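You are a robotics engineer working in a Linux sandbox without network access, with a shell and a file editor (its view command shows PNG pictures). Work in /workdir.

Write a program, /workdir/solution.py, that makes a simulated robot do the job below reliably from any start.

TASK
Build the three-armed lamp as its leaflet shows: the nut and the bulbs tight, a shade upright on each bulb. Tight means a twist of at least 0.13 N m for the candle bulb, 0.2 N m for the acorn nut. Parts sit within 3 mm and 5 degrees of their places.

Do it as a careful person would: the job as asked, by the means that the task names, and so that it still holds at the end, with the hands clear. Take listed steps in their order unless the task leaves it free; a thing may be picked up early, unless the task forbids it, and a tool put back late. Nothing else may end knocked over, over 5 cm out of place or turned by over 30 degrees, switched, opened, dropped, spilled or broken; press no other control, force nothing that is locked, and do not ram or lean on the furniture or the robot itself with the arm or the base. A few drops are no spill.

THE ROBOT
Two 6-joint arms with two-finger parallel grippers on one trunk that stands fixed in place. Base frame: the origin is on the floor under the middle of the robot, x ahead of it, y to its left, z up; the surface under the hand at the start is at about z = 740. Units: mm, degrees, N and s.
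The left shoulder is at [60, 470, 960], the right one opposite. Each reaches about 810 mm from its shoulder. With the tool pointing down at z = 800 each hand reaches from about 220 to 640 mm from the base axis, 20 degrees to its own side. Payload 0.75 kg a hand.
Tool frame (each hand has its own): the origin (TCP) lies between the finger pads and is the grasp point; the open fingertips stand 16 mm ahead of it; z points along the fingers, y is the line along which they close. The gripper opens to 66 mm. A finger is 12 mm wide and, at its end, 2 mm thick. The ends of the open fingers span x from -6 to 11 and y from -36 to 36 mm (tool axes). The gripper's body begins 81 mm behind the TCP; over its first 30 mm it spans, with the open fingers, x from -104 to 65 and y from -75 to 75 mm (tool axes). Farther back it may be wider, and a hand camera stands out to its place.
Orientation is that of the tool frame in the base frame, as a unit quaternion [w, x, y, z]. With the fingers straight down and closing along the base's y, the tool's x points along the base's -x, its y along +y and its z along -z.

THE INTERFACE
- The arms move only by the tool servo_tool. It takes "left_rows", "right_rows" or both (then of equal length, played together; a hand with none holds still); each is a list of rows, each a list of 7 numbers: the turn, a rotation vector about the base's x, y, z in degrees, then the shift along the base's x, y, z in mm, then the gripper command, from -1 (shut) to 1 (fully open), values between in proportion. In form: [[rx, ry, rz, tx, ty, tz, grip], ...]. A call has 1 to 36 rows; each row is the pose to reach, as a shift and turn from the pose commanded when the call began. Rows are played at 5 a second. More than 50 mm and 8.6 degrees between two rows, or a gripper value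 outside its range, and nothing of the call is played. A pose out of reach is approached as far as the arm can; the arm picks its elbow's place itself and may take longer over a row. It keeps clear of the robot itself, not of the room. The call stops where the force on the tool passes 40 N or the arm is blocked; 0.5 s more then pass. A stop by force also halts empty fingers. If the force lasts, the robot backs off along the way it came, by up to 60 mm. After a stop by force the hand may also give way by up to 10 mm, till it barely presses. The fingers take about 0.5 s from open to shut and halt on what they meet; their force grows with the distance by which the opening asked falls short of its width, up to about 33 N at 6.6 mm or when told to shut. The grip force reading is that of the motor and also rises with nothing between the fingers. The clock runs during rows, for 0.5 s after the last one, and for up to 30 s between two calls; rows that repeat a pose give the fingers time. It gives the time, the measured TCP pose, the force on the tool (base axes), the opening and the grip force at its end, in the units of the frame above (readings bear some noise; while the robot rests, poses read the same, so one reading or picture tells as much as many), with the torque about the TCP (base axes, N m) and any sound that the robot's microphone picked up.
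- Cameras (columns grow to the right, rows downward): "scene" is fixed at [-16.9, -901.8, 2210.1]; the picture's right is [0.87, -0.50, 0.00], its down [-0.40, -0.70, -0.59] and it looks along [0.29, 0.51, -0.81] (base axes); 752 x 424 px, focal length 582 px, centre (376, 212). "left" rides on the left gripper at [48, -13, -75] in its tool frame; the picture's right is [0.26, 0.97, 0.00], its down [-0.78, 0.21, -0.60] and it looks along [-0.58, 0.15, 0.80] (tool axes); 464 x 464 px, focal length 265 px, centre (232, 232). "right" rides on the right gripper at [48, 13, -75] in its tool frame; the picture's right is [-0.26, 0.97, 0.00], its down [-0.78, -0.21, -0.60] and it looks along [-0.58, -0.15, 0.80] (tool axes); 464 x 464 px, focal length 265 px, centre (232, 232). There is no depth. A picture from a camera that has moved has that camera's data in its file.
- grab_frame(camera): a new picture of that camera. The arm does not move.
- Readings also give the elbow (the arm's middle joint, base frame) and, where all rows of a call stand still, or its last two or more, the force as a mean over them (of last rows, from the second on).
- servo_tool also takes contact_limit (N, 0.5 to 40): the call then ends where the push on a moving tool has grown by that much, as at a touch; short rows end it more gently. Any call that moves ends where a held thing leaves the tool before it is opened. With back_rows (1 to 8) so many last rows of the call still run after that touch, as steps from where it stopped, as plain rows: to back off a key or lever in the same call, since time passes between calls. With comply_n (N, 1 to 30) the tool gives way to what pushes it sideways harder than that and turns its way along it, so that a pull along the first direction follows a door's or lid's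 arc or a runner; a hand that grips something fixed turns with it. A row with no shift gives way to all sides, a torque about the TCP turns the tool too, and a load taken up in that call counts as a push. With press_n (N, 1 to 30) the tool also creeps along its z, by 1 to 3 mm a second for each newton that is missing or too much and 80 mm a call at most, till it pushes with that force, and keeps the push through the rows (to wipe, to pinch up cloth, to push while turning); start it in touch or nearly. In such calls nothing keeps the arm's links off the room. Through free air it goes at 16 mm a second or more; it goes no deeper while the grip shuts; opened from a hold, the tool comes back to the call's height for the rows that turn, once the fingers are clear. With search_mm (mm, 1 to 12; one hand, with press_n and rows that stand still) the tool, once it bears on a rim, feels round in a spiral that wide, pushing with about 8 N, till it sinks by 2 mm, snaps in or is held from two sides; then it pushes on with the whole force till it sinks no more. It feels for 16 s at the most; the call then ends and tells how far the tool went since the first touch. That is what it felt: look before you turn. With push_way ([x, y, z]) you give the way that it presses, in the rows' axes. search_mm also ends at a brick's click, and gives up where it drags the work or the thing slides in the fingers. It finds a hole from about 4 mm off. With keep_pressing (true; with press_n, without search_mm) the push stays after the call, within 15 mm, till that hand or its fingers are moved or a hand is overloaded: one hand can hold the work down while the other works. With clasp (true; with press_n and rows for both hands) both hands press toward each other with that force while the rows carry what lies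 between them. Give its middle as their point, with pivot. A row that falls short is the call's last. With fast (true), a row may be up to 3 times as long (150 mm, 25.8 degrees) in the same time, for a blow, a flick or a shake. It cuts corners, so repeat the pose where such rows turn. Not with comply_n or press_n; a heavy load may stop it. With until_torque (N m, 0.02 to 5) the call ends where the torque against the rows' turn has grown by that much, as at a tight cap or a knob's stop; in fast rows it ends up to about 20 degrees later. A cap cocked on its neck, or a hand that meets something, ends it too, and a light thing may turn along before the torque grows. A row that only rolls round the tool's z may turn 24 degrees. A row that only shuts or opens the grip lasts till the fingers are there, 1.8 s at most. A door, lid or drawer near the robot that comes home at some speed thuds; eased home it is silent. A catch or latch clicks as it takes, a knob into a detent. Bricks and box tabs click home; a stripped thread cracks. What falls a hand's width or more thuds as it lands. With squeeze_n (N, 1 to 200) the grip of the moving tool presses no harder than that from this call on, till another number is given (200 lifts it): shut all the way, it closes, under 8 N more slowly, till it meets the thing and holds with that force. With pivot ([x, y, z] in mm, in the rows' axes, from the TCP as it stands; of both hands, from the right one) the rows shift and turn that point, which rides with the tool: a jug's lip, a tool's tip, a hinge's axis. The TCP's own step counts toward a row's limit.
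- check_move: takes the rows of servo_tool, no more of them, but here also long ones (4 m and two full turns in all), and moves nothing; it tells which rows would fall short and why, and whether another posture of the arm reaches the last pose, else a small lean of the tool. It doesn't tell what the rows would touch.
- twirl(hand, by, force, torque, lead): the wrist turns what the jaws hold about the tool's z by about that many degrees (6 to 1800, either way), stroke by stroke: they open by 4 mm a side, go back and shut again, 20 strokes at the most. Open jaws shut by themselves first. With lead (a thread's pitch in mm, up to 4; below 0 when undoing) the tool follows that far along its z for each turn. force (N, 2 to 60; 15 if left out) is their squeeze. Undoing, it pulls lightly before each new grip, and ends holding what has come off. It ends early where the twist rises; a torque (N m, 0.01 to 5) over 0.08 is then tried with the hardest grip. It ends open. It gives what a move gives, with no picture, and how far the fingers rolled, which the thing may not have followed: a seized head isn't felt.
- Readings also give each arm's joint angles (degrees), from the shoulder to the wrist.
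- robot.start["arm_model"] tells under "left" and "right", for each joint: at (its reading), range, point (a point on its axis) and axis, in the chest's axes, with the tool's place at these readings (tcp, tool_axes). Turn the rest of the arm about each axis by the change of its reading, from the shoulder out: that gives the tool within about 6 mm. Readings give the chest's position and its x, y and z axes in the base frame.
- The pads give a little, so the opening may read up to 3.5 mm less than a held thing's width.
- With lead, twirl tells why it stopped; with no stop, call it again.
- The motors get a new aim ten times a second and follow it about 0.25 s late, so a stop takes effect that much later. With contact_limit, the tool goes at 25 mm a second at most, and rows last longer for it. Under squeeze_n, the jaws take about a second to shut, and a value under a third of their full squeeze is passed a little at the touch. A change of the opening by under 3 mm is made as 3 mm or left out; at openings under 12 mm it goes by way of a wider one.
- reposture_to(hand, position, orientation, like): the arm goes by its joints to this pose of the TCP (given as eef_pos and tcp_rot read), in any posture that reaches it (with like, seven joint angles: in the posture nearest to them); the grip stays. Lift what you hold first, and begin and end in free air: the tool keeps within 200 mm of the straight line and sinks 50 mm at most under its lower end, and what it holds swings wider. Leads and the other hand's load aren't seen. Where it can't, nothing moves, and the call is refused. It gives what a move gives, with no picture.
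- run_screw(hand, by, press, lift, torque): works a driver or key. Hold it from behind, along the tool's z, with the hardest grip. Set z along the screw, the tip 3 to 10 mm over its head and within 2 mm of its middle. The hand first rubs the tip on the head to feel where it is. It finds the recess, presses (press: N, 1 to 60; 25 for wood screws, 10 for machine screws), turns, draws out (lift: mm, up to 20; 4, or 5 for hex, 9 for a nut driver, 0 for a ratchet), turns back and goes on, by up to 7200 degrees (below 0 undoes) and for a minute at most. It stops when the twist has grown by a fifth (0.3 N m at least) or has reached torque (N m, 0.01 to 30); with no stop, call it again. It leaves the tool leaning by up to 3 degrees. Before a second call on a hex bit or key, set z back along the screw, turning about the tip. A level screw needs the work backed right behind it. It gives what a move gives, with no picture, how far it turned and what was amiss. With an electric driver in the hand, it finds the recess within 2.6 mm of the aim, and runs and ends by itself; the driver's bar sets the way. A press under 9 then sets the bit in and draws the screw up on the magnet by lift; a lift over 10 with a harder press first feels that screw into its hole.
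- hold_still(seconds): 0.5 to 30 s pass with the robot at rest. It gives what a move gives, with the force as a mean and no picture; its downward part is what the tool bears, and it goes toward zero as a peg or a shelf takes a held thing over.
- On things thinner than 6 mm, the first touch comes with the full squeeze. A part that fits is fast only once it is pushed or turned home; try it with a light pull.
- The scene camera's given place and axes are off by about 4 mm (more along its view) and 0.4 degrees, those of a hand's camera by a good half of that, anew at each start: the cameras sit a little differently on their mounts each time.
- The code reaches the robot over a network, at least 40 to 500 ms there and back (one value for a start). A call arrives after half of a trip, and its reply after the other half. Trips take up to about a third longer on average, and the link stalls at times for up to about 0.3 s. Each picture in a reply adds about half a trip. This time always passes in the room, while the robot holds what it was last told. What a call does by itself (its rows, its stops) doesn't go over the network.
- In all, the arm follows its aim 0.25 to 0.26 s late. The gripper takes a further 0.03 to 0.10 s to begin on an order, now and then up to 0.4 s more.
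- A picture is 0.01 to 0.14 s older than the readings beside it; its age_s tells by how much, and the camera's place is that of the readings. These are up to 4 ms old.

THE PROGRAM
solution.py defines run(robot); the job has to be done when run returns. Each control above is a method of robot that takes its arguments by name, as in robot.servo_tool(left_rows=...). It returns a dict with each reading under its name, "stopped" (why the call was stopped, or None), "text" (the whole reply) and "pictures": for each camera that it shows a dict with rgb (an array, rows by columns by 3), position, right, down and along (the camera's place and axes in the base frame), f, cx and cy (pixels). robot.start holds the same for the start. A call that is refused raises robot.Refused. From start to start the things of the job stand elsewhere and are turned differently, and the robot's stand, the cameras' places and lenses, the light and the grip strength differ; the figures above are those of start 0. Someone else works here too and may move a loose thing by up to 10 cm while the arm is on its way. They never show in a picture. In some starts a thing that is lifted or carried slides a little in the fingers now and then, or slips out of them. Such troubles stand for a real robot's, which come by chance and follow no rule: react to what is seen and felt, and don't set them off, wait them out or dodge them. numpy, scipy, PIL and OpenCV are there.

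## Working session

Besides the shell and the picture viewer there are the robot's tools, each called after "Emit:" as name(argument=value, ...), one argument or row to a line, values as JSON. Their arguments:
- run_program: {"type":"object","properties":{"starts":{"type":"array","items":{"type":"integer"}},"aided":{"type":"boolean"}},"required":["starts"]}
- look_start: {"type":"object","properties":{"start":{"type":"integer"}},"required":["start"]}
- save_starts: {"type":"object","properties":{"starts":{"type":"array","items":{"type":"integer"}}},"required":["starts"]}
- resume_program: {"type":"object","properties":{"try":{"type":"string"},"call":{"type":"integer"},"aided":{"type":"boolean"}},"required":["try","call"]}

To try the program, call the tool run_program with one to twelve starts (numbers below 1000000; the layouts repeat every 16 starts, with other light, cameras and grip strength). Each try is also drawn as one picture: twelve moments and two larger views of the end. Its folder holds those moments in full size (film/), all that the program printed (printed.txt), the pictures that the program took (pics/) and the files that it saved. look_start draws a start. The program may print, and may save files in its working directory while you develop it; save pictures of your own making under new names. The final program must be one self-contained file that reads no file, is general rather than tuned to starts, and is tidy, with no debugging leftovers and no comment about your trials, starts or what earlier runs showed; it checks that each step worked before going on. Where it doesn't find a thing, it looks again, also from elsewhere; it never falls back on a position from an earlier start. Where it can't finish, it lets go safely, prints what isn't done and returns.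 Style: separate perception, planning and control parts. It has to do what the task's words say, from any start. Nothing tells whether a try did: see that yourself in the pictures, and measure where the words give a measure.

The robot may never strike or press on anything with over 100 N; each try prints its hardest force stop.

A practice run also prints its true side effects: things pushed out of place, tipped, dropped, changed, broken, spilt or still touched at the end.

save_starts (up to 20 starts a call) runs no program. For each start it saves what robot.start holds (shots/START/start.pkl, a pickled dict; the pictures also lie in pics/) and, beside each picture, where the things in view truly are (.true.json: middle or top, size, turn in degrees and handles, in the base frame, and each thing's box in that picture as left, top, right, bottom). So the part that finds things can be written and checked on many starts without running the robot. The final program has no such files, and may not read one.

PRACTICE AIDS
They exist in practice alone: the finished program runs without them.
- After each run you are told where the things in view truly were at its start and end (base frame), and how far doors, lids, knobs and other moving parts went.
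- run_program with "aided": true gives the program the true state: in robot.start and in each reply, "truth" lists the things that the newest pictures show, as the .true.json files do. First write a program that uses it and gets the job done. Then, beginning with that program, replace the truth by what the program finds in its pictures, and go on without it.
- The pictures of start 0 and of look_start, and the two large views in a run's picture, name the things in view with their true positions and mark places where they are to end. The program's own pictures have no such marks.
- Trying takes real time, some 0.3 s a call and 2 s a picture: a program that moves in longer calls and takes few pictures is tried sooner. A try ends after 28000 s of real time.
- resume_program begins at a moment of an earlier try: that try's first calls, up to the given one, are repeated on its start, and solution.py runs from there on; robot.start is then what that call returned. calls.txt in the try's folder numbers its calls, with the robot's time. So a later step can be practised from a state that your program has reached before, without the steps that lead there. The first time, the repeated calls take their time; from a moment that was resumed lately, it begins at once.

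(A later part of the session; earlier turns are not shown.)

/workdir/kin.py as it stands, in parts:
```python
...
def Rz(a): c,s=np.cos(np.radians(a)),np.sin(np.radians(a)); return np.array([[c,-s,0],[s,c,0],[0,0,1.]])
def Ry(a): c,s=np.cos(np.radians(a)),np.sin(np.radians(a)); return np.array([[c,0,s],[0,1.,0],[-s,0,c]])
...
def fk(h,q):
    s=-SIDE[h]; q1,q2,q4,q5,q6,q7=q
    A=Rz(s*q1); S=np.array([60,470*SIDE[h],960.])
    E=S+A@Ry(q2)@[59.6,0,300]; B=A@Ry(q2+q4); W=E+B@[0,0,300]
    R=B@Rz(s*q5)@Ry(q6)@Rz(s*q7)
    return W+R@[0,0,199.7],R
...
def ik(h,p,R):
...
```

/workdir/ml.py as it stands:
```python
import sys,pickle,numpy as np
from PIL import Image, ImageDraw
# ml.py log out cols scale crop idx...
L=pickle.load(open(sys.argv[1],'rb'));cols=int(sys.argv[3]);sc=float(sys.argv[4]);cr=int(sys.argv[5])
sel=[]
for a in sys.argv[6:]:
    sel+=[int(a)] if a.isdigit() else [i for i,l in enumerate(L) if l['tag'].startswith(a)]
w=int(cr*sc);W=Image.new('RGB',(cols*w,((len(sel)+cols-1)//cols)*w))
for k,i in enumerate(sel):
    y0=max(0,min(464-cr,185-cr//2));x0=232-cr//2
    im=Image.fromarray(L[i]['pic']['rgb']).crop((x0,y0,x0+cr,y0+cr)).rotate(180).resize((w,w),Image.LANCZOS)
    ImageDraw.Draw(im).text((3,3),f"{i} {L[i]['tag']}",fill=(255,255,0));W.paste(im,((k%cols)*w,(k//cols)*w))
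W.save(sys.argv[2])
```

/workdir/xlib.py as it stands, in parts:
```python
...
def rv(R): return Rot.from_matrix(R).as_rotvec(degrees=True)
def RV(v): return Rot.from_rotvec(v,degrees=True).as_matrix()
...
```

View /workdir/v/a.png

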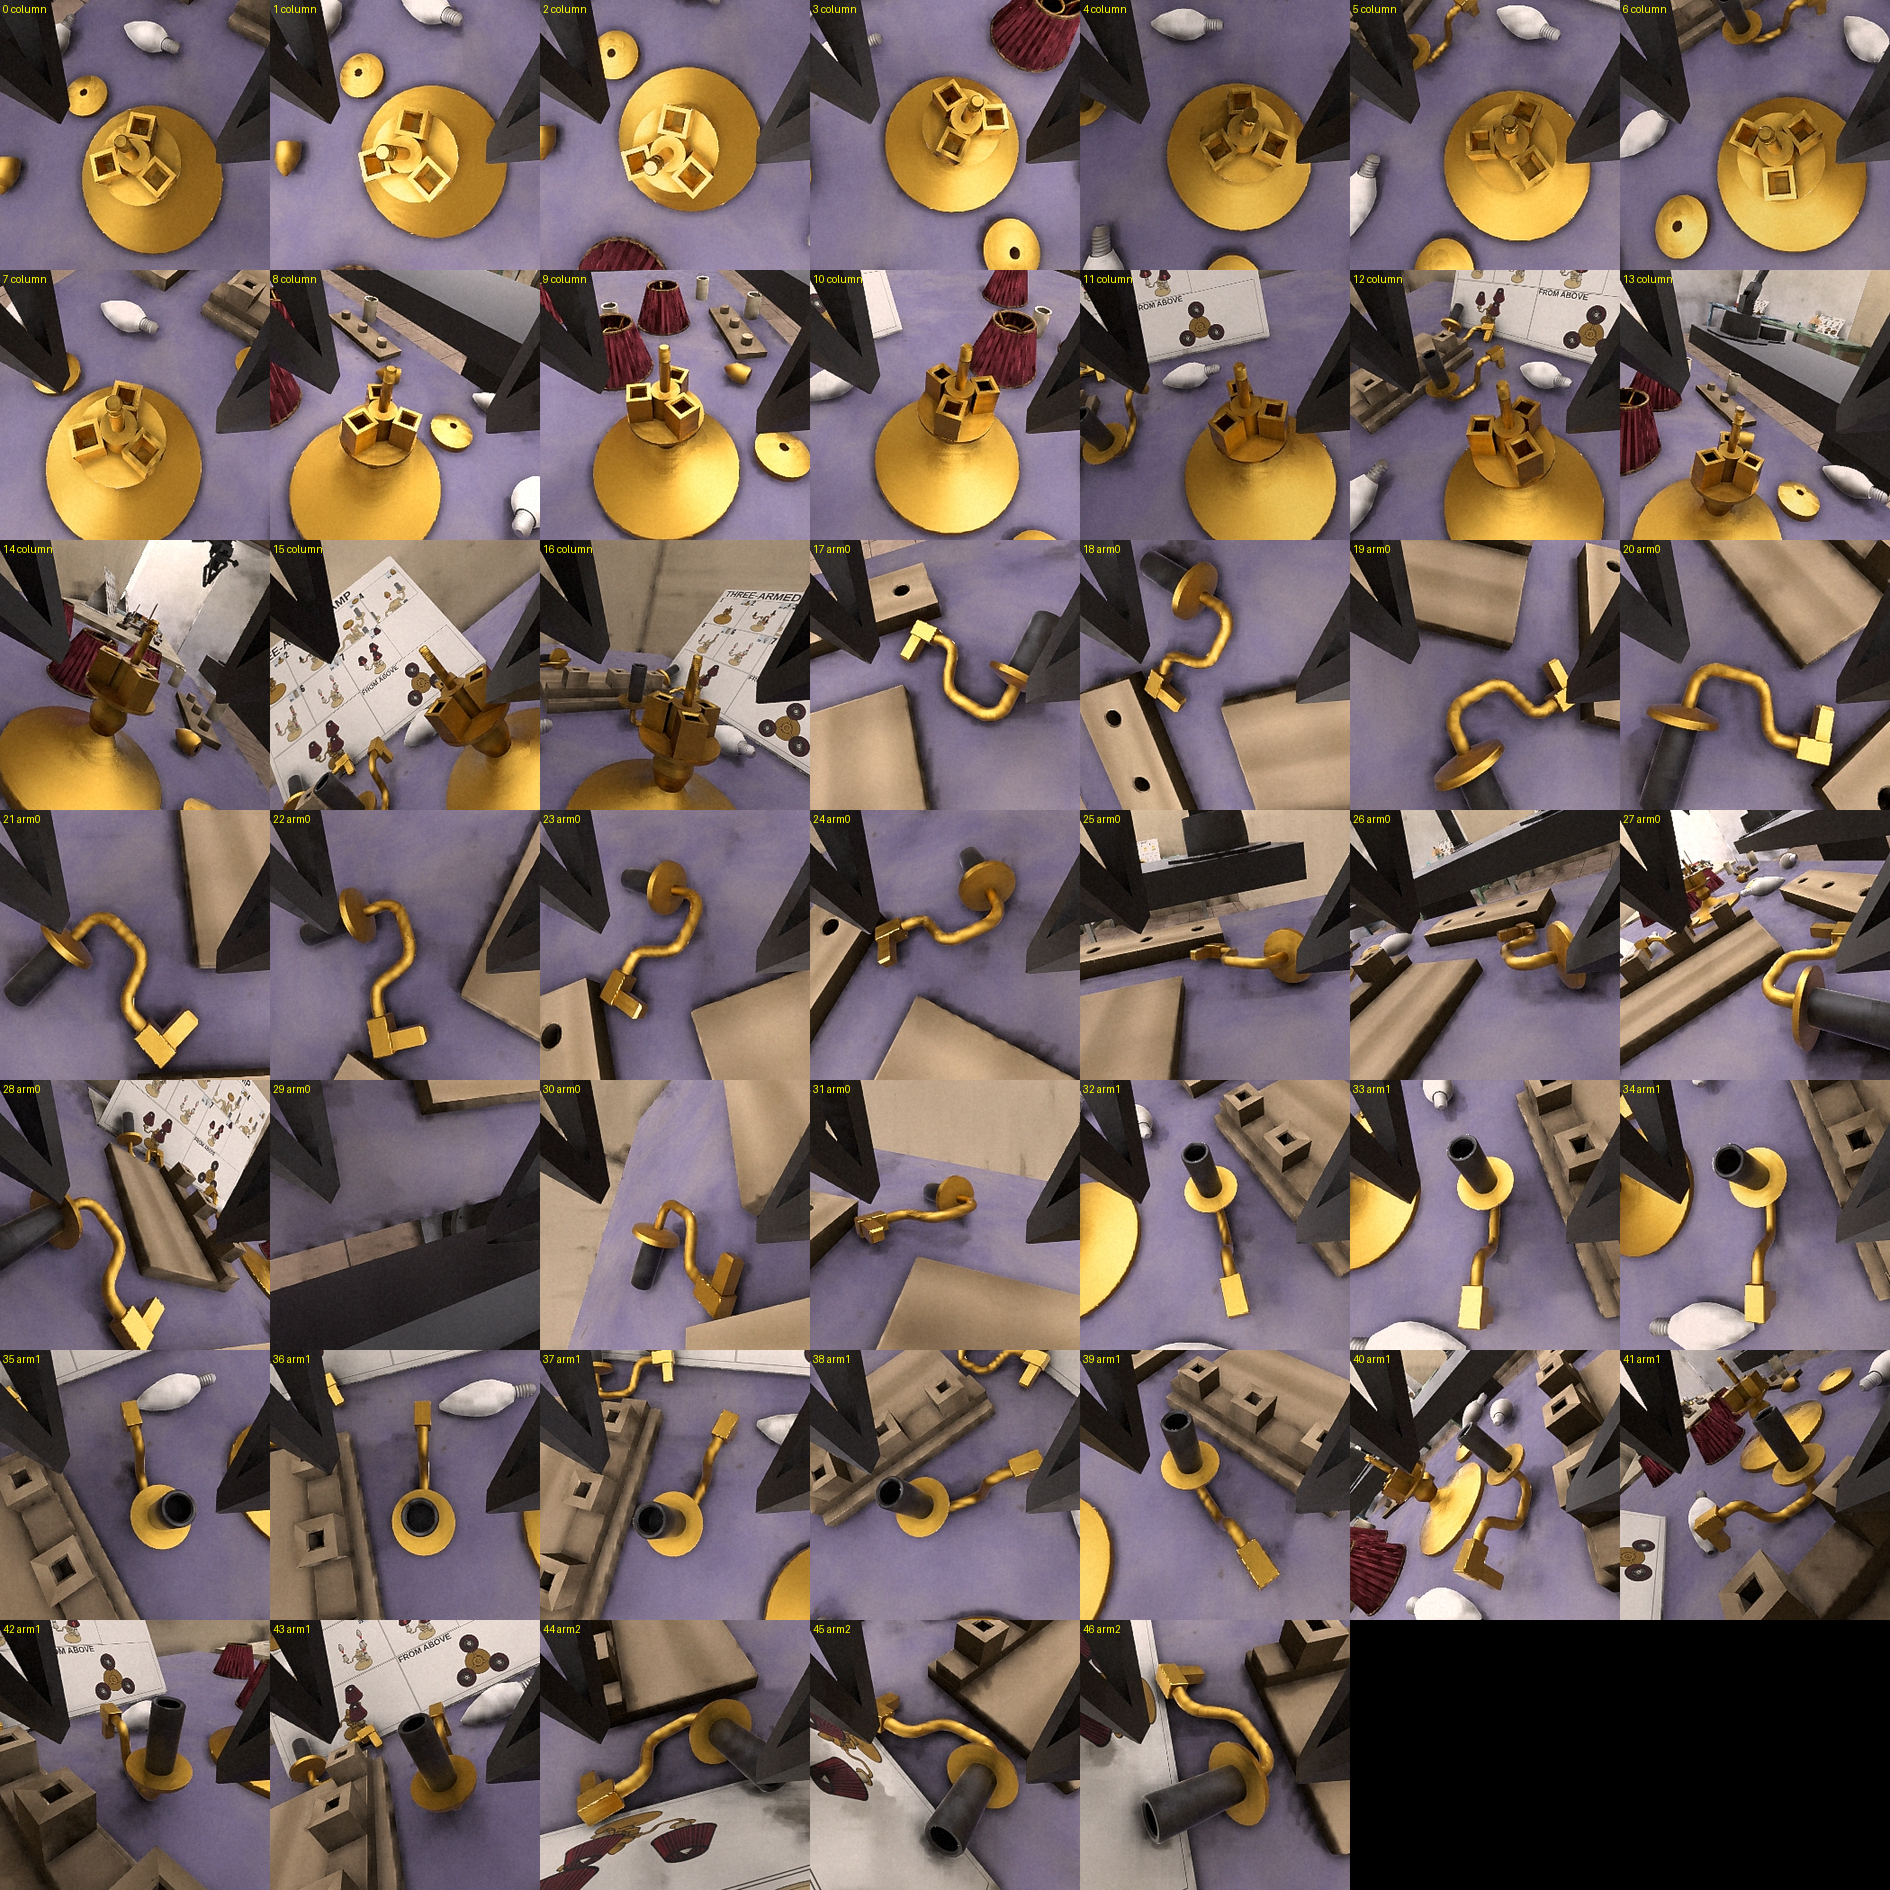

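```bash
cd /workdir; python3 ml.py runs/004_start4/log.pkl v/a.png 6 1 280 nut sleeve shade
```

```text
(no output)
```

View /workdir/v/a.png

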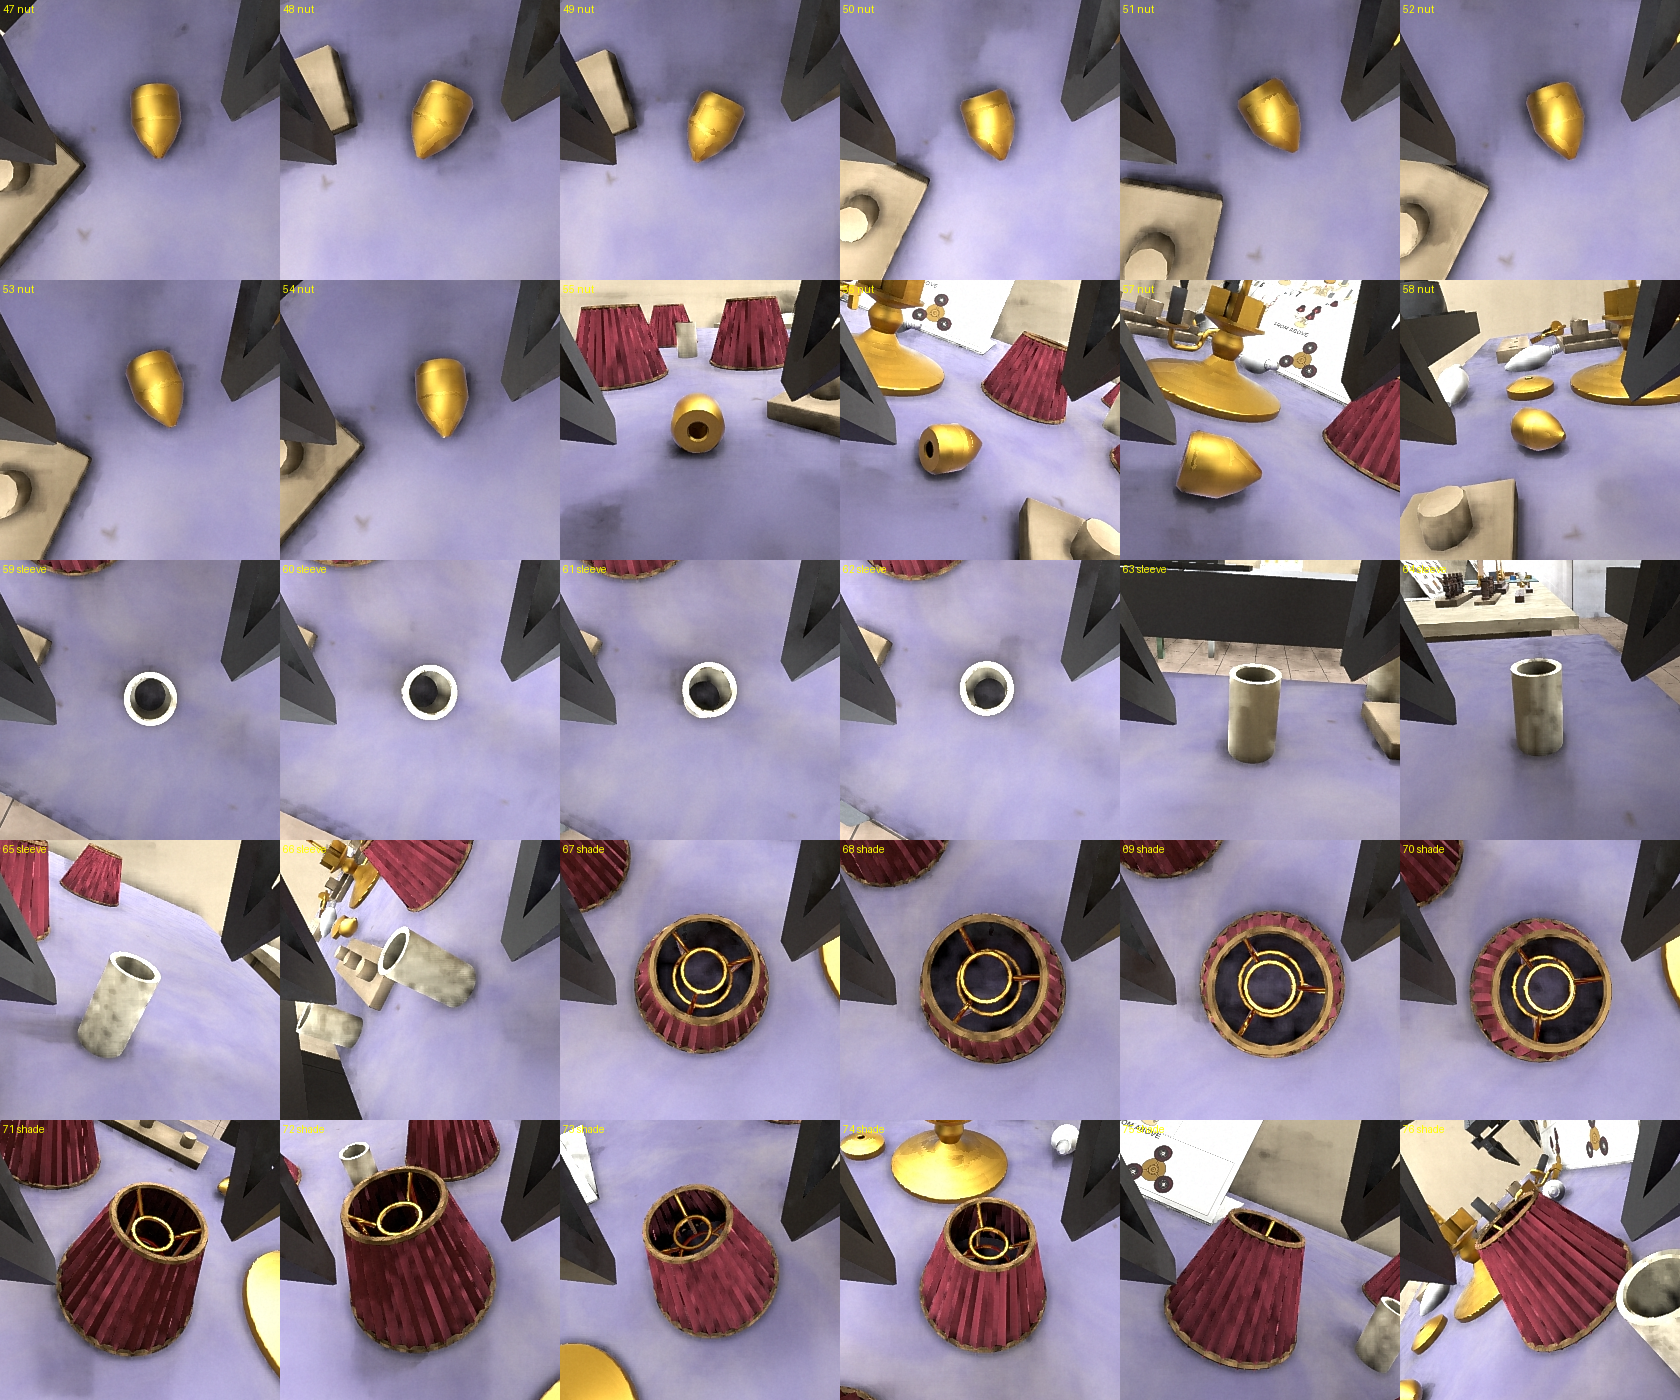

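```bash
cd /workdir; cat > z.py <<'E'
import sys,pickle,numpy as np,cv2
# z.py log out cols size  idx:cx,cy,half ...   (coordinates in the picture turned by 180)
L=pickle.load(open(sys.argv[1],'rb'));cols=int(sys.argv[3]);w=int(sys.argv[4]);A=sys.argv[5:]
W=np.zeros((((len(A)+cols-1)//cols)*w,cols*w,3),np.uint8)
for k,a in enumerate(A):
    i,r=a.split(':');cx,cy,h=map(int,r.split(','));im=L[int(i)]['pic']['rgb'][::-1,::-1]
    s=w/(2*h);M=np.array([[s,0,-(cx-h)*s],[0,s,-(cy-h)*s]])
    W[(k//cols)*w:(k//cols+1)*w,(k%cols)*w:(k%cols+1)*w]=cv2.warpAffine(np.ascontiguousarray(im),M,(w,w),flags=cv2.INTER_CUBIC)
cv2.imwrite(sys.argv[2],W[...,::-1])
E
python3 z.py runs/004_start4/log.pkl v/a.png 3 560 1:215,310,60 9:220,275,65 16:240,330,75 57:190,190,70 21:200,330,125 20:260,350,125
```

```text
(no output)
```

View /workdir/v/a.png

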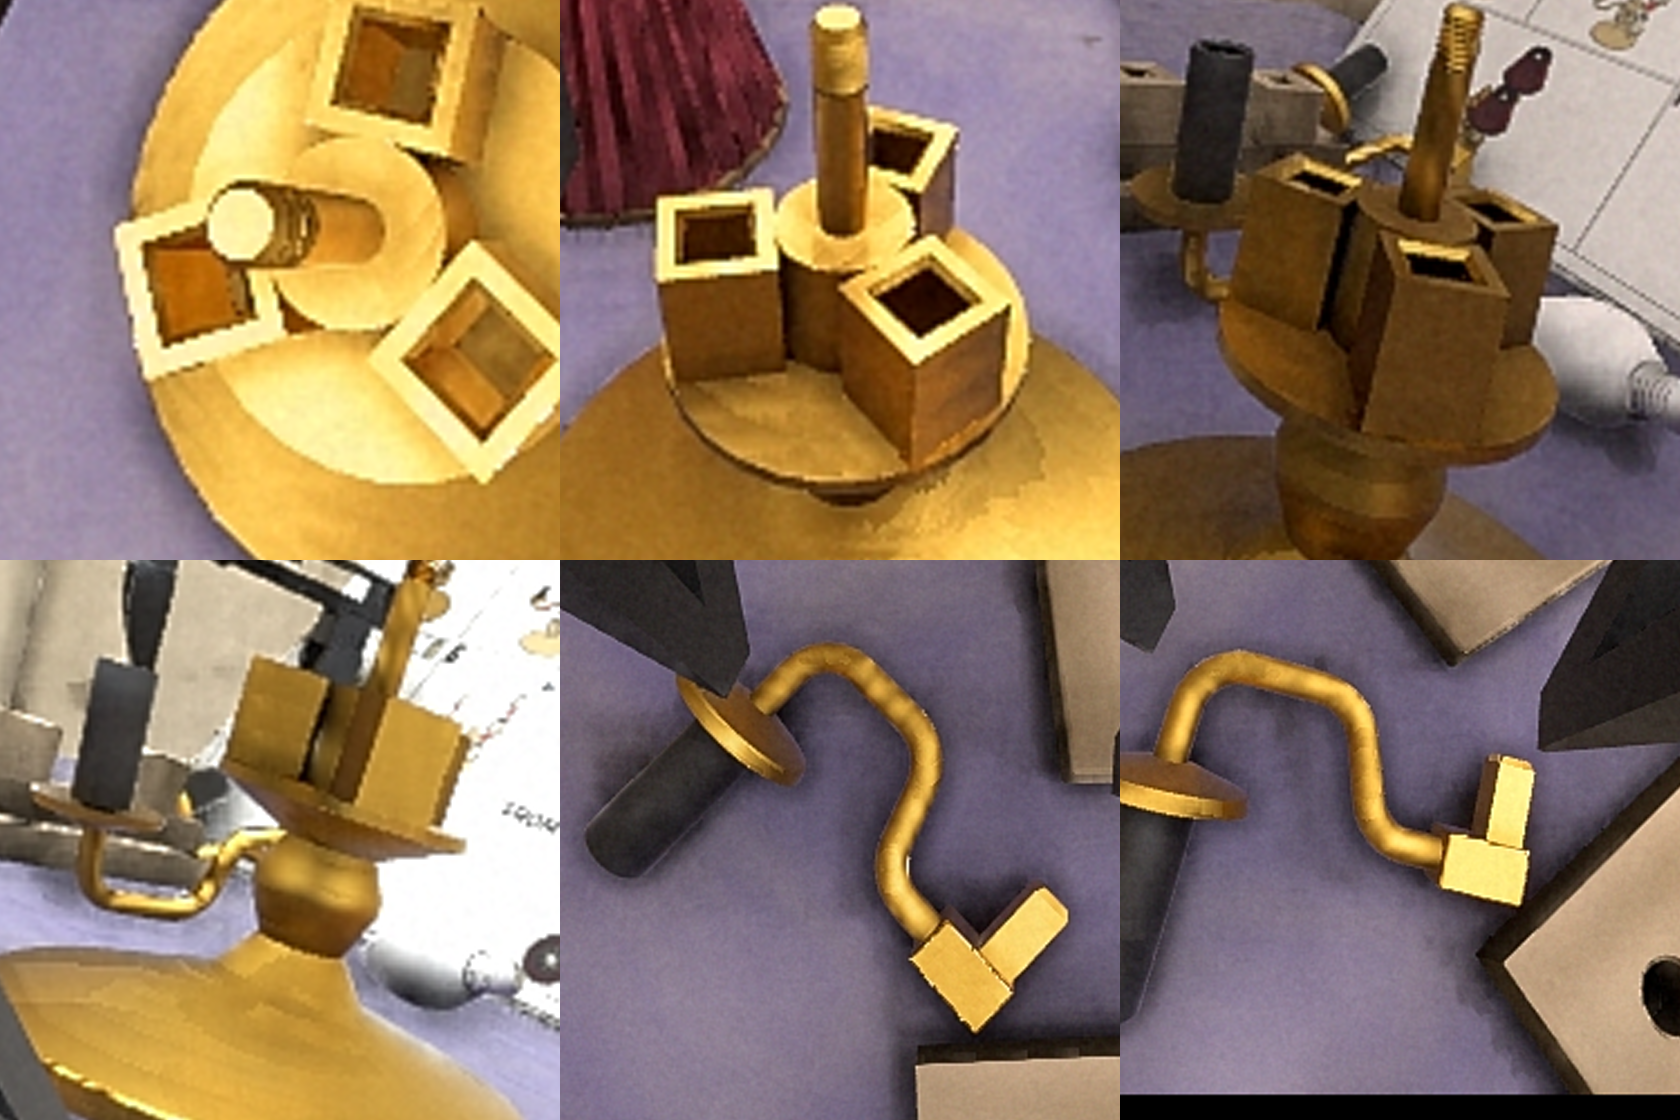

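```bash
cd /workdir; cat > t.py <<'E'
import pickle,numpy as np,cv2
L=pickle.load(open('runs/004_start4/log.pkl','rb'))
def top(c,x0,y0,n,s,img):
    Rc=np.array([c['right'],c['down'],c['along']]);K=np.array([[c['f'],0,c['cx']-.5],[0,c['f'],c['cy']-.5],[0,0,1]])
    H=K@Rc@np.array([[0,-s,x0-c['position'][0]],[-s,0,y0-c['position'][1]],[0,0,740-c['position'][2]]])
    return cv2.warpPerspective(img,H,(n,n),flags=cv2.INTER_LINEAR|cv2.WARP_INVERSE_MAP)
r=[]
for i in(17,19,21,23):
    c=L[i]['pic'];f=cv2.GaussianBlur(c['rgb'].astype(np.float32),(0,0),1.5)+3
    ch=np.log(f[...,2]/f[...,1]);g=np.log(f.mean(2))
    a=np.clip(128+(ch-np.median(ch[ch>0.1]))*900,0,255).astype(np.uint8)
    b=np.clip(128+(g-np.median(g[ch>0.1]))*400,0,255).astype(np.uint8)
    r.append(np.vstack([top(c,600,620,400,1,a),top(c,600,620,400,1,b)]))
cv2.imwrite('v/a.png',np.hstack(r))
E
python3 t.py
```

```text
(no output)
```

View /workdir/v/a.png

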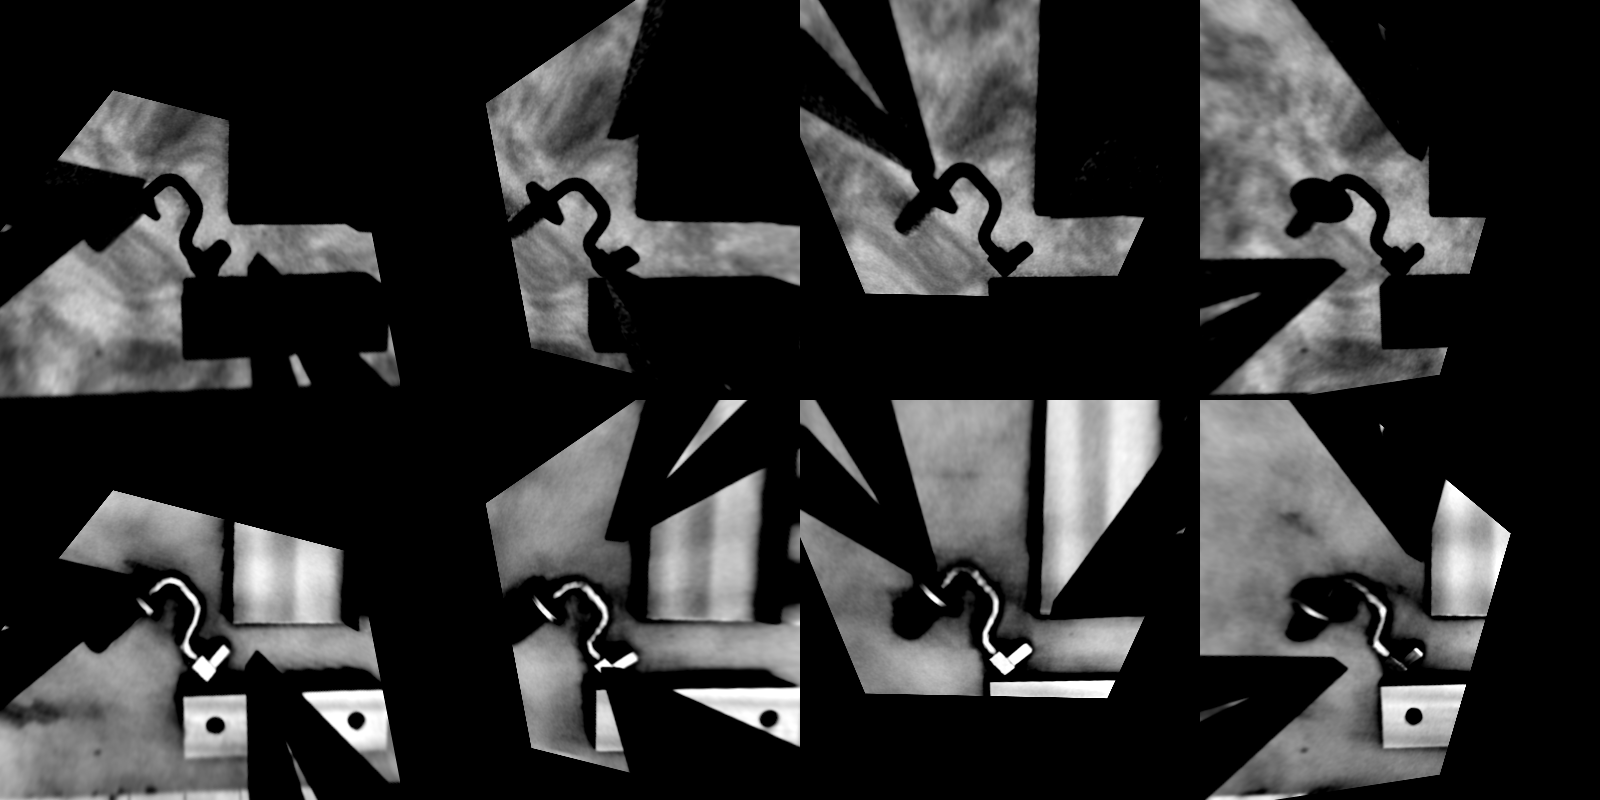

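```bash
cd /workdir; cat > sfm.py <<'E'
import pickle,numpy as np,cv2,time,sys
from xlib import RV,rv
from scipy.optimize import least_squares
import scipy.sparse as sp
X0,Y0,NX,NY=150,-750,900,1500
class V:
    def __init__(s,c):
        s.c=c;s.f=c['f'];s.c0=np.array([c['cx']-.5,c['cy']-.5]);s.R0=np.array([c['right'],c['down'],c['along']]).T
        u,_,v=np.linalg.svd(s.R0);s.R0=u@v;s.p0=np.array(c['position'],float);s.R=s.R0.copy();s.p=s.p0.copy()
        f=cv2.GaussianBlur(c['rgb'].astype(np.float32),(0,0),1.0)+2
        s.ch=np.log(f[...,2]/f[...,1]);g=f.mean(2)
        ok=(s.ch>0.06)&(g>45)&(f.max(2)<252)&(f[...,2]>f[...,0]-3)
        med=np.median(s.ch[ok]);ok&=s.ch>med*0.42
        ok=cv2.morphologyEx(ok.astype(np.uint8),cv2.MORPH_CLOSE,np.ones((3,3)))
        s.ok=cv2.erode(ok,np.ones((9,9))).astype(np.float32)
    def proj(s,P):
        v=(P-s.p)@s.R;return v[...,:2]/v[...,2:]*s.f+s.c0
    def rect(s,mm=1.5):
        K=np.array([[s.f,0,s.c0[0]],[0,s.f,s.c0[1]],[0,0,1]])
        H=K@s.R.T@np.array([[0,mm,X0-s.p[0]],[mm,0,Y0-s.p[1]],[0,0,740-s.p[2]]]);sz=(int(NY/mm),int(NX/mm))
        w=lambda a:cv2.warpPerspective(a,H,sz,flags=cv2.INTER_LINEAR|cv2.WARP_INVERSE_MAP)
        xx,yy=np.mgrid[:sz[1],:sz[0]];dep=H[2,0]*yy+H[2,1]*xx+H[2,2]
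        res=dep**2/(s.f*(s.p[2]-740))
        m=((w(s.ok)>0.99)&(dep>10)&(res<3.2)).astype(np.float32);a=w(s.ch)*m
        G=lambda x,sg:cv2.GaussianBlur(x,(0,0),sg/mm)
        t=(G(a,1.5)/(G(m,1.5)+1e-4)-G(a,7)/(G(m,7)+1e-4))*m
        s.t=t;s.m=m;s.res=res;s.mm=mm
def match(a,b,rad,half=14,step=18):
    mm=a.mm;ma=cv2.boxFilter(a.m*b.m,-1,(2*half+1,)*2);r=int(np.ceil(rad/mm));o=[]
    for i,j in np.argwhere(ma[::step,::step]>0.75)*step:
        if i<half+r or j<half+r or i>=ma.shape[0]-half-r or j>=ma.shape[1]-half-r:continue
        T=a.t[i-half:i+half+1,j-half:j+half+1];S=b.t[i-half-r:i+half+r+1,j-half-r:j+half+r+1]
        C=cv2.matchTemplate(S,T,cv2.TM_CCORR_NORMED);k,l=np.unravel_index(C.argmax(),C.shape)
        if C[k,l]<0.6 or min(k,l)==0 or max(k,l)==2*r:continue
        g=np.array([C[k+1,l]-C[k-1,l],C[k,l+1]-C[k,l-1]])/2;x=(C[k+1,l+1]+C[k-1,l-1]-C[k+1,l-1]-C[k-1,l+1])/4
        Hh=-np.array([[C[k+1,l]+C[k-1,l]-2*C[k,l],x],[x,C[k,l+1]+C[k,l-1]-2*C[k,l]]])
        if np.linalg.eigvalsh(Hh)[0]<0.004:continue
        d=np.array([k-r,l-r])+np.linalg.solve(Hh,g)
        P=np.array([X0+i*mm,Y0+j*mm,740.]);Q=P+[d[0]*mm,d[1]*mm,0]
        o.append([*a.proj(P),*b.proj(Q),C[k,l]])
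    return np.array(o).reshape(-1,5)
def ba(Vs,M,scale,it=12):
    n=len(Vs);I=np.concatenate([np.full(len(m),i) for i,j,m in M]);J=np.concatenate([np.full(len(m),j) for i,j,m in M]);U=np.vstack([m for i,j,m in M])
    def gp(idx,uv):
        R=np.array([v.R for v in Vs])[idx];p=np.array([v.p for v in Vs])[idx];c0=Vs[0].c0;f=Vs[0].f
        d=np.einsum('nij,nj->ni',R,np.c_[(uv-c0)/f,np.ones(len(uv))]);t=(740-p[:,2])/d[:,2];D=d*t[:,None]
        A=np.zeros((len(uv),2,3));A[:,0,0]=A[:,1,1]=1;A[:,:,2]=-d[:,:2]/d[:,2:]
        S=np.zeros((len(uv),3,3));S[:,0,1]=D[:,2];S[:,0,2]=-D[:,1];S[:,1,0]=-D[:,2];S[:,1,2]=D[:,0];S[:,2,0]=D[:,1];S[:,2,1]=-D[:,0]
        return (p+D)[:,:2],np.concatenate([A@S*np.pi/180,A],2)
    for k in range(it):
        a,Ja=gp(I,U[:,:2]);b,Jb=gp(J,U[:,2:4]);r=a-b;e=np.linalg.norm(r,axis=1);sc=scale*max(1,6*0.6**k)
        w=1/(1+(e/sc)**2)/sc**2;H=np.zeros((n,n,6,6));g=np.zeros((n,6))
        for (i1,J1) in((I,Ja),(J,-Jb)):
            np.add.at(g,i1,np.einsum('n,nki,nk->ni',w,J1,r))
            for (i2,J2) in((I,Ja),(J,-Jb)):np.add.at(H,(i1,i2),np.einsum('n,nki,nkj->nij',w,J1,J2))
        pw=np.array([1/9]*3+[1/49]*3)
        for i,v in enumerate(Vs):H[i,i]+=np.diag(pw);g[i]+=pw*np.r_[rv(v.R@v.R0.T),v.p-v.p0]
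        H=H.transpose(0,2,1,3).reshape(6*n,6*n);d=-np.linalg.solve(H,g.ravel()).reshape(n,6)
        for v,x in zip(Vs,d):v.R=RV(x[:3])@v.R;v.p=v.p+x[3:]
    C=np.sqrt(np.diag(np.linalg.inv(H))).reshape(n,6)
    for i,v in enumerate(Vs):v.sd=C[i];v.n=int((((I==i)|(J==i))&(e<1.5)).sum())
    print('matches',len(e),'inl',(e<2*scale).mean(),'med',np.median(e))
def solve(L):
    Vs=[V(l['pic']) for l in L]
    for rad,sc in((36,3),(14,1.5),(5,0.7),(4,0.5)):
        for v in Vs:v.rect()
        M=[]
        small=[v.m[::8,::8] for v in Vs]
        for i in range(len(Vs)):
            for j in range(i):
                if (small[i]*small[j]).sum()>25:
                    m=match(Vs[i],Vs[j],rad)
                    if len(m)>=3:M.append((i,j,m))
        ba(Vs,M,sc)
    return Vs
if __name__=='__main__':
    L=pickle.load(open(sys.argv[1],'rb'));t=time.time();Vs=solve(L);print(time.time()-t)
    pickle.dump([(v.p,v.R,v.sd,v.n) for v in Vs],open(sys.argv[1][:-4]+'_poses.pkl','wb'))
    mo=sum(v.t/v.res**2 for v in Vs)/(sum(v.m/v.res**2 for v in Vs)+1e-6)
    cv2.imwrite('v/a.png',np.clip(128+mo[::-1,::-1]*3000,0,255).astype(np.uint8))
    for i,(l,v) in enumerate(zip(L,Vs)):
        p,R=l['pose'];dR=v.R@v.R0.T;pt=v.p+dR@(p-v.p0)
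        if i%2==0:print(i,l['hand'][0],v.n,np.round(l['q']).astype(int),'rot',np.round(rv(dR),1),'tool',np.round(R.T@rv(dR),1),'dp',np.round(pt-p,1),'sd',np.round(v.sd[[0,3]],1))
E
python3 sfm.py runs/004_start4/log.pkl
```

```text
matches 7544 inl 0.9941675503711559 med 0.5308191980895836
matches 8979 inl 0.9865241118164606 med 0.457797804109323
matches 8900 inl 0.905505617977528 med 0.4398362900959977
matches 8601 inl 0.8257179397744449 med 0.42708797790853076
27.57714557647705
0 l 548 [ 45  32  73  10  60 162] rot [ 1.6  2.6 -0.7] tool [-1.5 -2.8  0.1] dp [-2.6  5.9 -8.6] sd [0.  0.9]
2 l 590 [ 45  20 102  22  24 149] rot [ 1.3  2.6 -0.9] tool [-1.8 -2.5 -0.2] dp [ -2.1   1.5 -11.1] sd [0.  0.8]
4 l 464 [ 46  55  34   9 100  32] rot [ 1.5  3.3 -0.9] tool [-0.7  3.6  0.6] dp [-0.4 11.8 -4.2] sd [0.1 0.8]
6 l 310 [45 54 36 14 96 90] rot [ 1.3  2.9 -1.1] tool [-3.1  1.1  0.5] dp [-2.9 10.8 -4.3] sd [0.  0.9]
8 l 201 [  38   54   34   18  100 -104] rot [ 1.3  2.8 -1.5] tool [ 3.  -1.4  0.5] dp [-2.6  6.2 -5.1] sd [0.  0.9]
10 l 225 [48 22 92  4 49 -9] rot [ 2.2  2.7 -0.3] tool [ 1.   3.4 -0. ] dp [ 1.5  7.3 -9.4] sd [0.1 0.9]
12 l 159 [ 60  58  26 -18 104  80] rot [2.4 2.6 0.8] tool [-3.2  1.5  0.4] dp [-0.5 13.9 -5.2] sd [0.1 1.1]
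14 l 104 [  23   33   97   61   60 -102] rot [-2.1  1.6 -2. ] tool [ 2.8 -1.7  0.5] dp [-1.  -5.1 -0.8] sd [0.1 1. ]
16 l 154 [ 74  70  19 -50 107 108] rot [2.2 2.4 2.9] tool [-4.3  0.2  0.7] dp [ 4.9 14.9 -4.1] sd [0. 1.]
18 l 127 [-14  33  99  30  83  34] rot [-3.1  1.8 -1. ] tool [-0.8  3.6  0.7] dp [ -6.6 -14.3   3.4] sd [0.1 1.4]
20 l 54 [  6  14 118   0  56 -44] rot [0.3 4.  0.2] tool [ 2.9  2.8 -0.2] dp [ -5.8 -11.2  -3.2] sd [0.3 1.3]
22 l 267 [ 10  15 116  -1  59  26] rot [-0.3  3.8  0.1] tool [-0.7  3.7  0.1] dp [-7.5 -7.6 -3. ] sd [0.1 1.2]
24 l 134 [  4  16 115  11  54  99] rot [-1.3  3.2 -0.3] tool [-3.4  0.6 -0. ] dp [ -8.7 -11.9  -2.9] sd [0.1 1.2]
26 l 66 [-17  39  88  28  84 161] rot [-2.7  1.5 -1.2] tool [-2.  -2.5  0.9] dp [ -6.1 -17.2   4.1] sd [0.3 1.7]
28 l 0 [-34  15 136  52  57 -98] rot [0. 0. 0.] tool [0. 0. 0.] dp [0. 0. 0.] sd [3. 7.]
30 l 83 [ 48  27 120 -42  72  60] rot [2.9 1.5 2. ] tool [-2.4  3.   0.4] dp [1.9 1.4 5.2] sd [0.1 1.1]
32 l 184 [ 28  38  69  12  65 160] rot [ 0.6  3.1 -0.8] tool [-1.8 -2.7  0.1] dp [-8.7  0.6 -6.8] sd [0. 1.]
34 l 314 [ 25  21 110  39  20 144] rot [-0.4  2.8 -1.5] tool [-2.1 -2.4 -0.1] dp [-6.  -8.3 -8.5] sd [0. 1.]
36 l 117 [35 43 60 -3 87  6] rot [ 1.3  3.3 -0.1] tool [0.4 3.5 0.4] dp [-5.8  5.3 -4.4] sd [0.1 1.1]
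38 l 280 [ 32  58  32  10 102  77] rot [ 0.6  3.3 -0.9] tool [-2.8  1.8  0.6] dp [-9.1  6.8 -2.8] sd [0.  0.9]
40 l 19 [  8  53  62  50  80 157] rot [-1.3  1.2 -1.8] tool [-1.6 -1.9  0.6] dp [-9.5 -5.   3.9] sd [0.1 1.2]
42 l 71 [ 26  16 123  43  15 -73] rot [-0.5  3.  -1.3] tool [ 3.1  1.  -0.2] dp [-3.1 -7.2 -6.7] sd [0.3 1.3]
44 l 132 [ 14  61  35   6  79 164] rot [ 0.1  3.1 -0.8] tool [-1.5 -2.8  0.4] dp [-16.4  -3.1  -5.4] sd [0.1 1.3]
46 l 37 [  17   55   48   -7   73 -102] rot [ 0.6  3.6 -0.1] tool [ 3.4 -1.4  0.5] dp [-11.1  -1.1  -4.7] sd [0.1 1.6]
48 r 249 [  68   44   76  -23   71 -102] rot [ 0.3 -0.9 -1.4] tool [-0.2  0.4  1.6] dp [ 2.1 -3.7 -8. ] sd [0.1 1. ]
50 r 311 [ 71  55  58 -26  93 -57] rot [ 0.3 -1.1 -1.2] tool [0.1 0.3 1.7] dp [ 1.7 -5.3 -8.3] sd [0.1 1. ]
52 r 324 [ 69  43  78 -24  72 -52] rot [ 0.4 -0.7 -1.5] tool [0.1 0.2 1.7] dp [ 1.6 -3.7 -8.5] sd [0.1 1. ]
54 r 286 [ 65  42  78 -15  70 -77] rot [-0.2 -0.5 -1.5] tool [-0.3  0.3  1.6] dp [ 1.4 -2.8 -8.2] sd [0.1 1. ]
56 r 244 [ 80  37  94 -47  63  76] rot [ 1.1 -0.2 -1.4] tool [0.  0.1 1.8] dp [ 4.7 -1.7 -9.8] sd [0.  1.1]
58 r 235 [  39   24  123   76   34 -128] rot [-0.6  1.6 -1.2] tool [-0.5  0.4  2. ] dp [ 1.4  3.6 -7.2] sd [0.1 1.2]
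60 r 214 [ 31  20 115  -2  74 -10] rot [-0.8 -0.2 -1.6] tool [-0.1  0.3  1.8] dp [ 1.3  7.1 -7. ] sd [0.1 1.4]
62 r 203 [ 25  15 120   3  69 -20] rot [-0.7  0.  -1.6] tool [-0.2  0.2  1.8] dp [ 1.7  8.1 -7. ] sd [0.1 1.5]
64 r 121 [ 51  25 116 -22  70 142] rot [ 0.2 -1.4 -1.3] tool [-0.5  0.1  1.8] dp [ 4.7  3.7 -7. ] sd [0.1 1.2]
66 r 116 [-12  28 126  38  70 -96] rot [-0.9  1.7 -0.8] tool [-0.4  0.5  2. ] dp [ 3.3 13.  -3.7] sd [0.1 1.7]
68 r 272 [  46   34   85  -17   44 -167] rot [ 1.1 -0.  -1.5] tool [0.2 0.4 1.8] dp [-0.5  2.8 -8.4] sd [0.1 1. ]
70 r 397 [  46   29   93  -19   36 -149] rot [ 0.8  0.1 -1.5] tool [0.  0.2 1.7] dp [ 0.   3.6 -8.7] sd [0.1 1. ]
72 r 166 [ 50  61  32 -14  91 142] rot [ 0.5 -0.7 -1.3] tool [-0.4  0.3  1.5] dp [-2.3  1.8 -9.2] sd [0.1 0.9]
74 r 310 [ 37  34  76   3  65 -78] rot [-0.1  0.5 -1.6] tool [-0.4  0.   1.6] dp [-2.8  5.1 -9.8] sd [0.  1.1]
76 r 166 [ 14  46  82  54  74 -86] rot [-0.8  1.7 -0.9] tool [-0.3  0.3  2. ] dp [-4.8  9.4 -4.3] sd [0.1 1.3]
```

View /workdir/v/a.png

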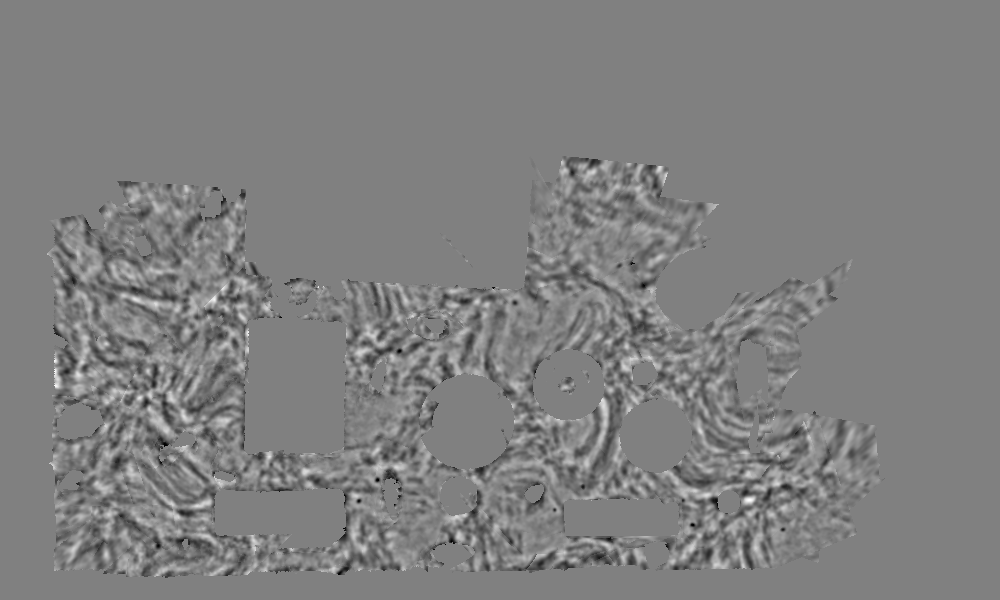

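```bash
cd /workdir; cat > fitk.py <<'E'
import pickle,numpy as np,sys
from kin import *;from xlib import RV,rv
from scipy.optimize import least_squares
np.set_printoptions(precision=2,suppress=True,linewidth=170)
L=pickle.load(open(sys.argv[1],'rb'));P=pickle.load(open(sys.argv[1][:-4]+'_poses.pkl','rb'))
D=[]
for i,(l,(p,R,sd,n)) in enumerate(zip(L,P)):
    if n<60:continue
    h=l['hand'];q=ik(h,*l['pose']);c=l['pic'];Rc=np.array([c['right'],c['down'],c['along']]).T
    if q is None or abs(q-l['q']).max()>2:continue
    qc=ik(h,*l['cmd'])
    pt,Rt=l['pose']
    D.append(dict(i=i,h=h,q=q,qc=qc,p=p,R=R,mp=Rt.T@(c['position']-pt),mR=Rt.T@Rc,sd=sd))
def grav(h,q):
    # torque proxies: wrist pitch, forearm roll, elbow, shoulder
    def U(q):
        p,R=fk(h,q);W=p-R[:,2]*199.7;E=960+(Ry(q[1])@[59.6,0,300])[2]
        return 0.8*E*.5+0.9*(E+W[2])/2+0.9*(W[2]+R[2,2]*90+R[2,0]*-15)
    return np.array([-(U(q+0.01*e)-U(q-0.01*e))/0.02*57.3*9.81/1000 for e in np.eye(6)])
for d in D:d['g']=grav(d['h'],d['q'])
for h in('left','right'):
  E=[d for d in D if d['h']==h]
  mp=np.median([d['mp'] for d in E],0)
  print(h,len(E),'mount spread',np.std([d['mp'] for d in E],0))
  for name,use in(('off',0),('off+sag',1),('off+sag+tcp',2),('+sign',3)):
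    def res(x):
        o=[]
        for d in E:
            dq=x[:6]+(x[16:22]*d['g'] if use else 0)
            if use>2 and d['qc'] is not None:dq=dq+x[28:34]*np.clip(d['qc']-d['q'],-1,1)
            p,R=fk(h,d['q']+dq)
            if use>1:p=p+R@x[22:25]+x[25:28]
            pc=p+R@(d['mp']+x[6:9]);Rc=R@RV(x[9:12])@d['mR']
            G=Rz(x[12]);ps=np.array([450,0,740.])+G@(d['p']-[450,0,740])*(1+x[13]/100)+[x[14],x[15],0]
            o.append(np.r_[pc-ps,rv(Rc@(G@d['R']).T)*4])
        return np.r_[np.ravel(o),x[:6]/5,x[6:9]/2,x[9:12]/0.3,x[12]/2,x[13]/5,x[14:16]/8,x[16:22]/3,x[22:28]/10,x[28:]/1]
    r=least_squares(res,np.zeros(34),loss='soft_l1');e=r.fun[:6*len(E)].reshape(-1,6)
    print(' ',name,'rms',np.sqrt((e**2).mean(0))/[1,1,1,4,4,4],'med',np.median(abs(e),0)/[1,1,1,4,4,4]);print('     off',r.x[:6],'mount',r.x[6:12],'sim',r.x[12:16],'\n     sag',r.x[16:22],'tcp',r.x[22:28],r.x[28:])
E
python3 fitk.py runs/004_start4/log.pkl
```

```text
left 35 mount spread [0.78 1.03 0.41]
  off rms [0.7  0.46 0.69 0.12 0.13 0.1 ] med [0.32 0.21 0.33 0.07 0.08 0.07]
     off [-0.9   0.16 -0.36  0.79  3.67 -1.28] mount [ 1.57  1.47  0.13  0.05  0.14 -0.03] sim [ 0.04  3.13 -1.17  0.99] 
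     sag [0. 0. 0. 0. 0. 0.] tcp [0. 0. 0. 0. 0. 0.] [0. 0. 0. 0. 0. 0.]
  off+sag rms [0.69 0.46 0.67 0.12 0.12 0.1 ] med [0.3  0.25 0.32 0.08 0.06 0.07]
     off [-0.9   0.19 -0.14  0.79  3.71 -1.26] mount [ 1.57  1.47  0.05  0.05  0.13 -0.03] sim [ 0.05  3.2  -1.02  0.75] 
     sag [-0.    0.   -0.09  0.11  0.16  0.69] tcp [0. 0. 0. 0. 0. 0.] [0. 0. 0. 0. 0. 0.]
  off+sag+tcp rms [0.69 0.45 0.68 0.12 0.12 0.1 ] med [0.34 0.22 0.32 0.08 0.07 0.07]
     off [-0.87  0.11 -0.11  0.79  3.74 -1.23] mount [ 0.06  0.06 -0.    0.05  0.13 -0.  ] sim [ 0.02  3.18 -0.52  0.26] 
     sag [-0.    0.01 -0.09  0.1   0.15  0.79] tcp [ 1.52  1.46 -0.05  0.81 -0.4  -0.47] [0. 0. 0. 0. 0. 0.]
  +sign rms [0.68 0.46 0.68 0.11 0.12 0.09] med [0.29 0.25 0.34 0.06 0.09 0.06]
     off [-0.87  0.07 -0.11  0.78  3.74 -1.22] mount [ 0.06  0.06 -0.    0.05  0.14  0.  ] sim [ 0.02  3.18 -0.52  0.25] 
     sag [ 0.    0.01 -0.09  0.06  0.15  1.01] tcp [ 1.58  1.47 -0.04  0.82 -0.39 -0.56] [ 0.02 -0.01  0.03  0.02 -0.02 -0.  ]
right 30 mount spread [0.34 0.29 0.22]
  off rms [0.43 0.59 0.9  0.15 0.17 0.11] med [0.21 0.37 0.71 0.09 0.1  0.06]
     off [ 0.31  0.15  0.05  0.17 -0.12  2.33] mount [ 1.54  1.21  2.52 -0.19  0.25 -0.01] sim [-0.42  2.9   1.19  2.35] 
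     sag [0. 0. 0. 0. 0. 0.] tcp [0. 0. 0. 0. 0. 0.] [0. 0. 0. 0. 0. 0.]
  off+sag rms [0.45 0.51 0.87 0.13 0.16 0.11] med [0.23 0.35 0.42 0.09 0.07 0.04]
     off [ 0.31 -0.3   0.39  0.2  -0.07  2.34] mount [ 1.68  1.24  2.23 -0.18  0.28 -0.01] sim [-0.43  3.03  1.5   2.84] 
     sag [-0.    0.07 -0.14 -0.39  0.08  0.35] tcp [0. 0. 0. 0. 0. 0.] [0. 0. 0. 0. 0. 0.]
  off+sag+tcp rms [0.45 0.49 0.87 0.13 0.16 0.11] med [0.22 0.34 0.38 0.09 0.06 0.05]
     off [ 0.37 -0.44  0.44  0.2  -0.04  2.33] mount [ 0.06  0.05  0.08 -0.18  0.29  0.01] sim [-0.38  3.    0.34  1.19] 
     sag [-0.    0.07 -0.14 -0.4   0.07  0.5 ] tcp [ 1.61  1.22  2.05 -0.53 -1.88 -0.56] [0. 0. 0. 0. 0. 0.]
  +sign rms [0.45 0.49 0.85 0.13 0.16 0.11] med [0.22 0.4  0.39 0.09 0.07 0.05]
     off [ 0.37 -0.36  0.44  0.19  0.01  2.34] mount [ 0.06  0.05  0.08 -0.19  0.29  0.01] sim [-0.39  2.98  0.33  1.18] 
     sag [ 0.    0.06 -0.13 -0.42  0.11  0.3 ] tcp [ 1.58  1.24  2.02 -0.51 -1.86 -0.56] [-0.01 -0.03 -0.04 -0.02  0.07 -0.01]
```

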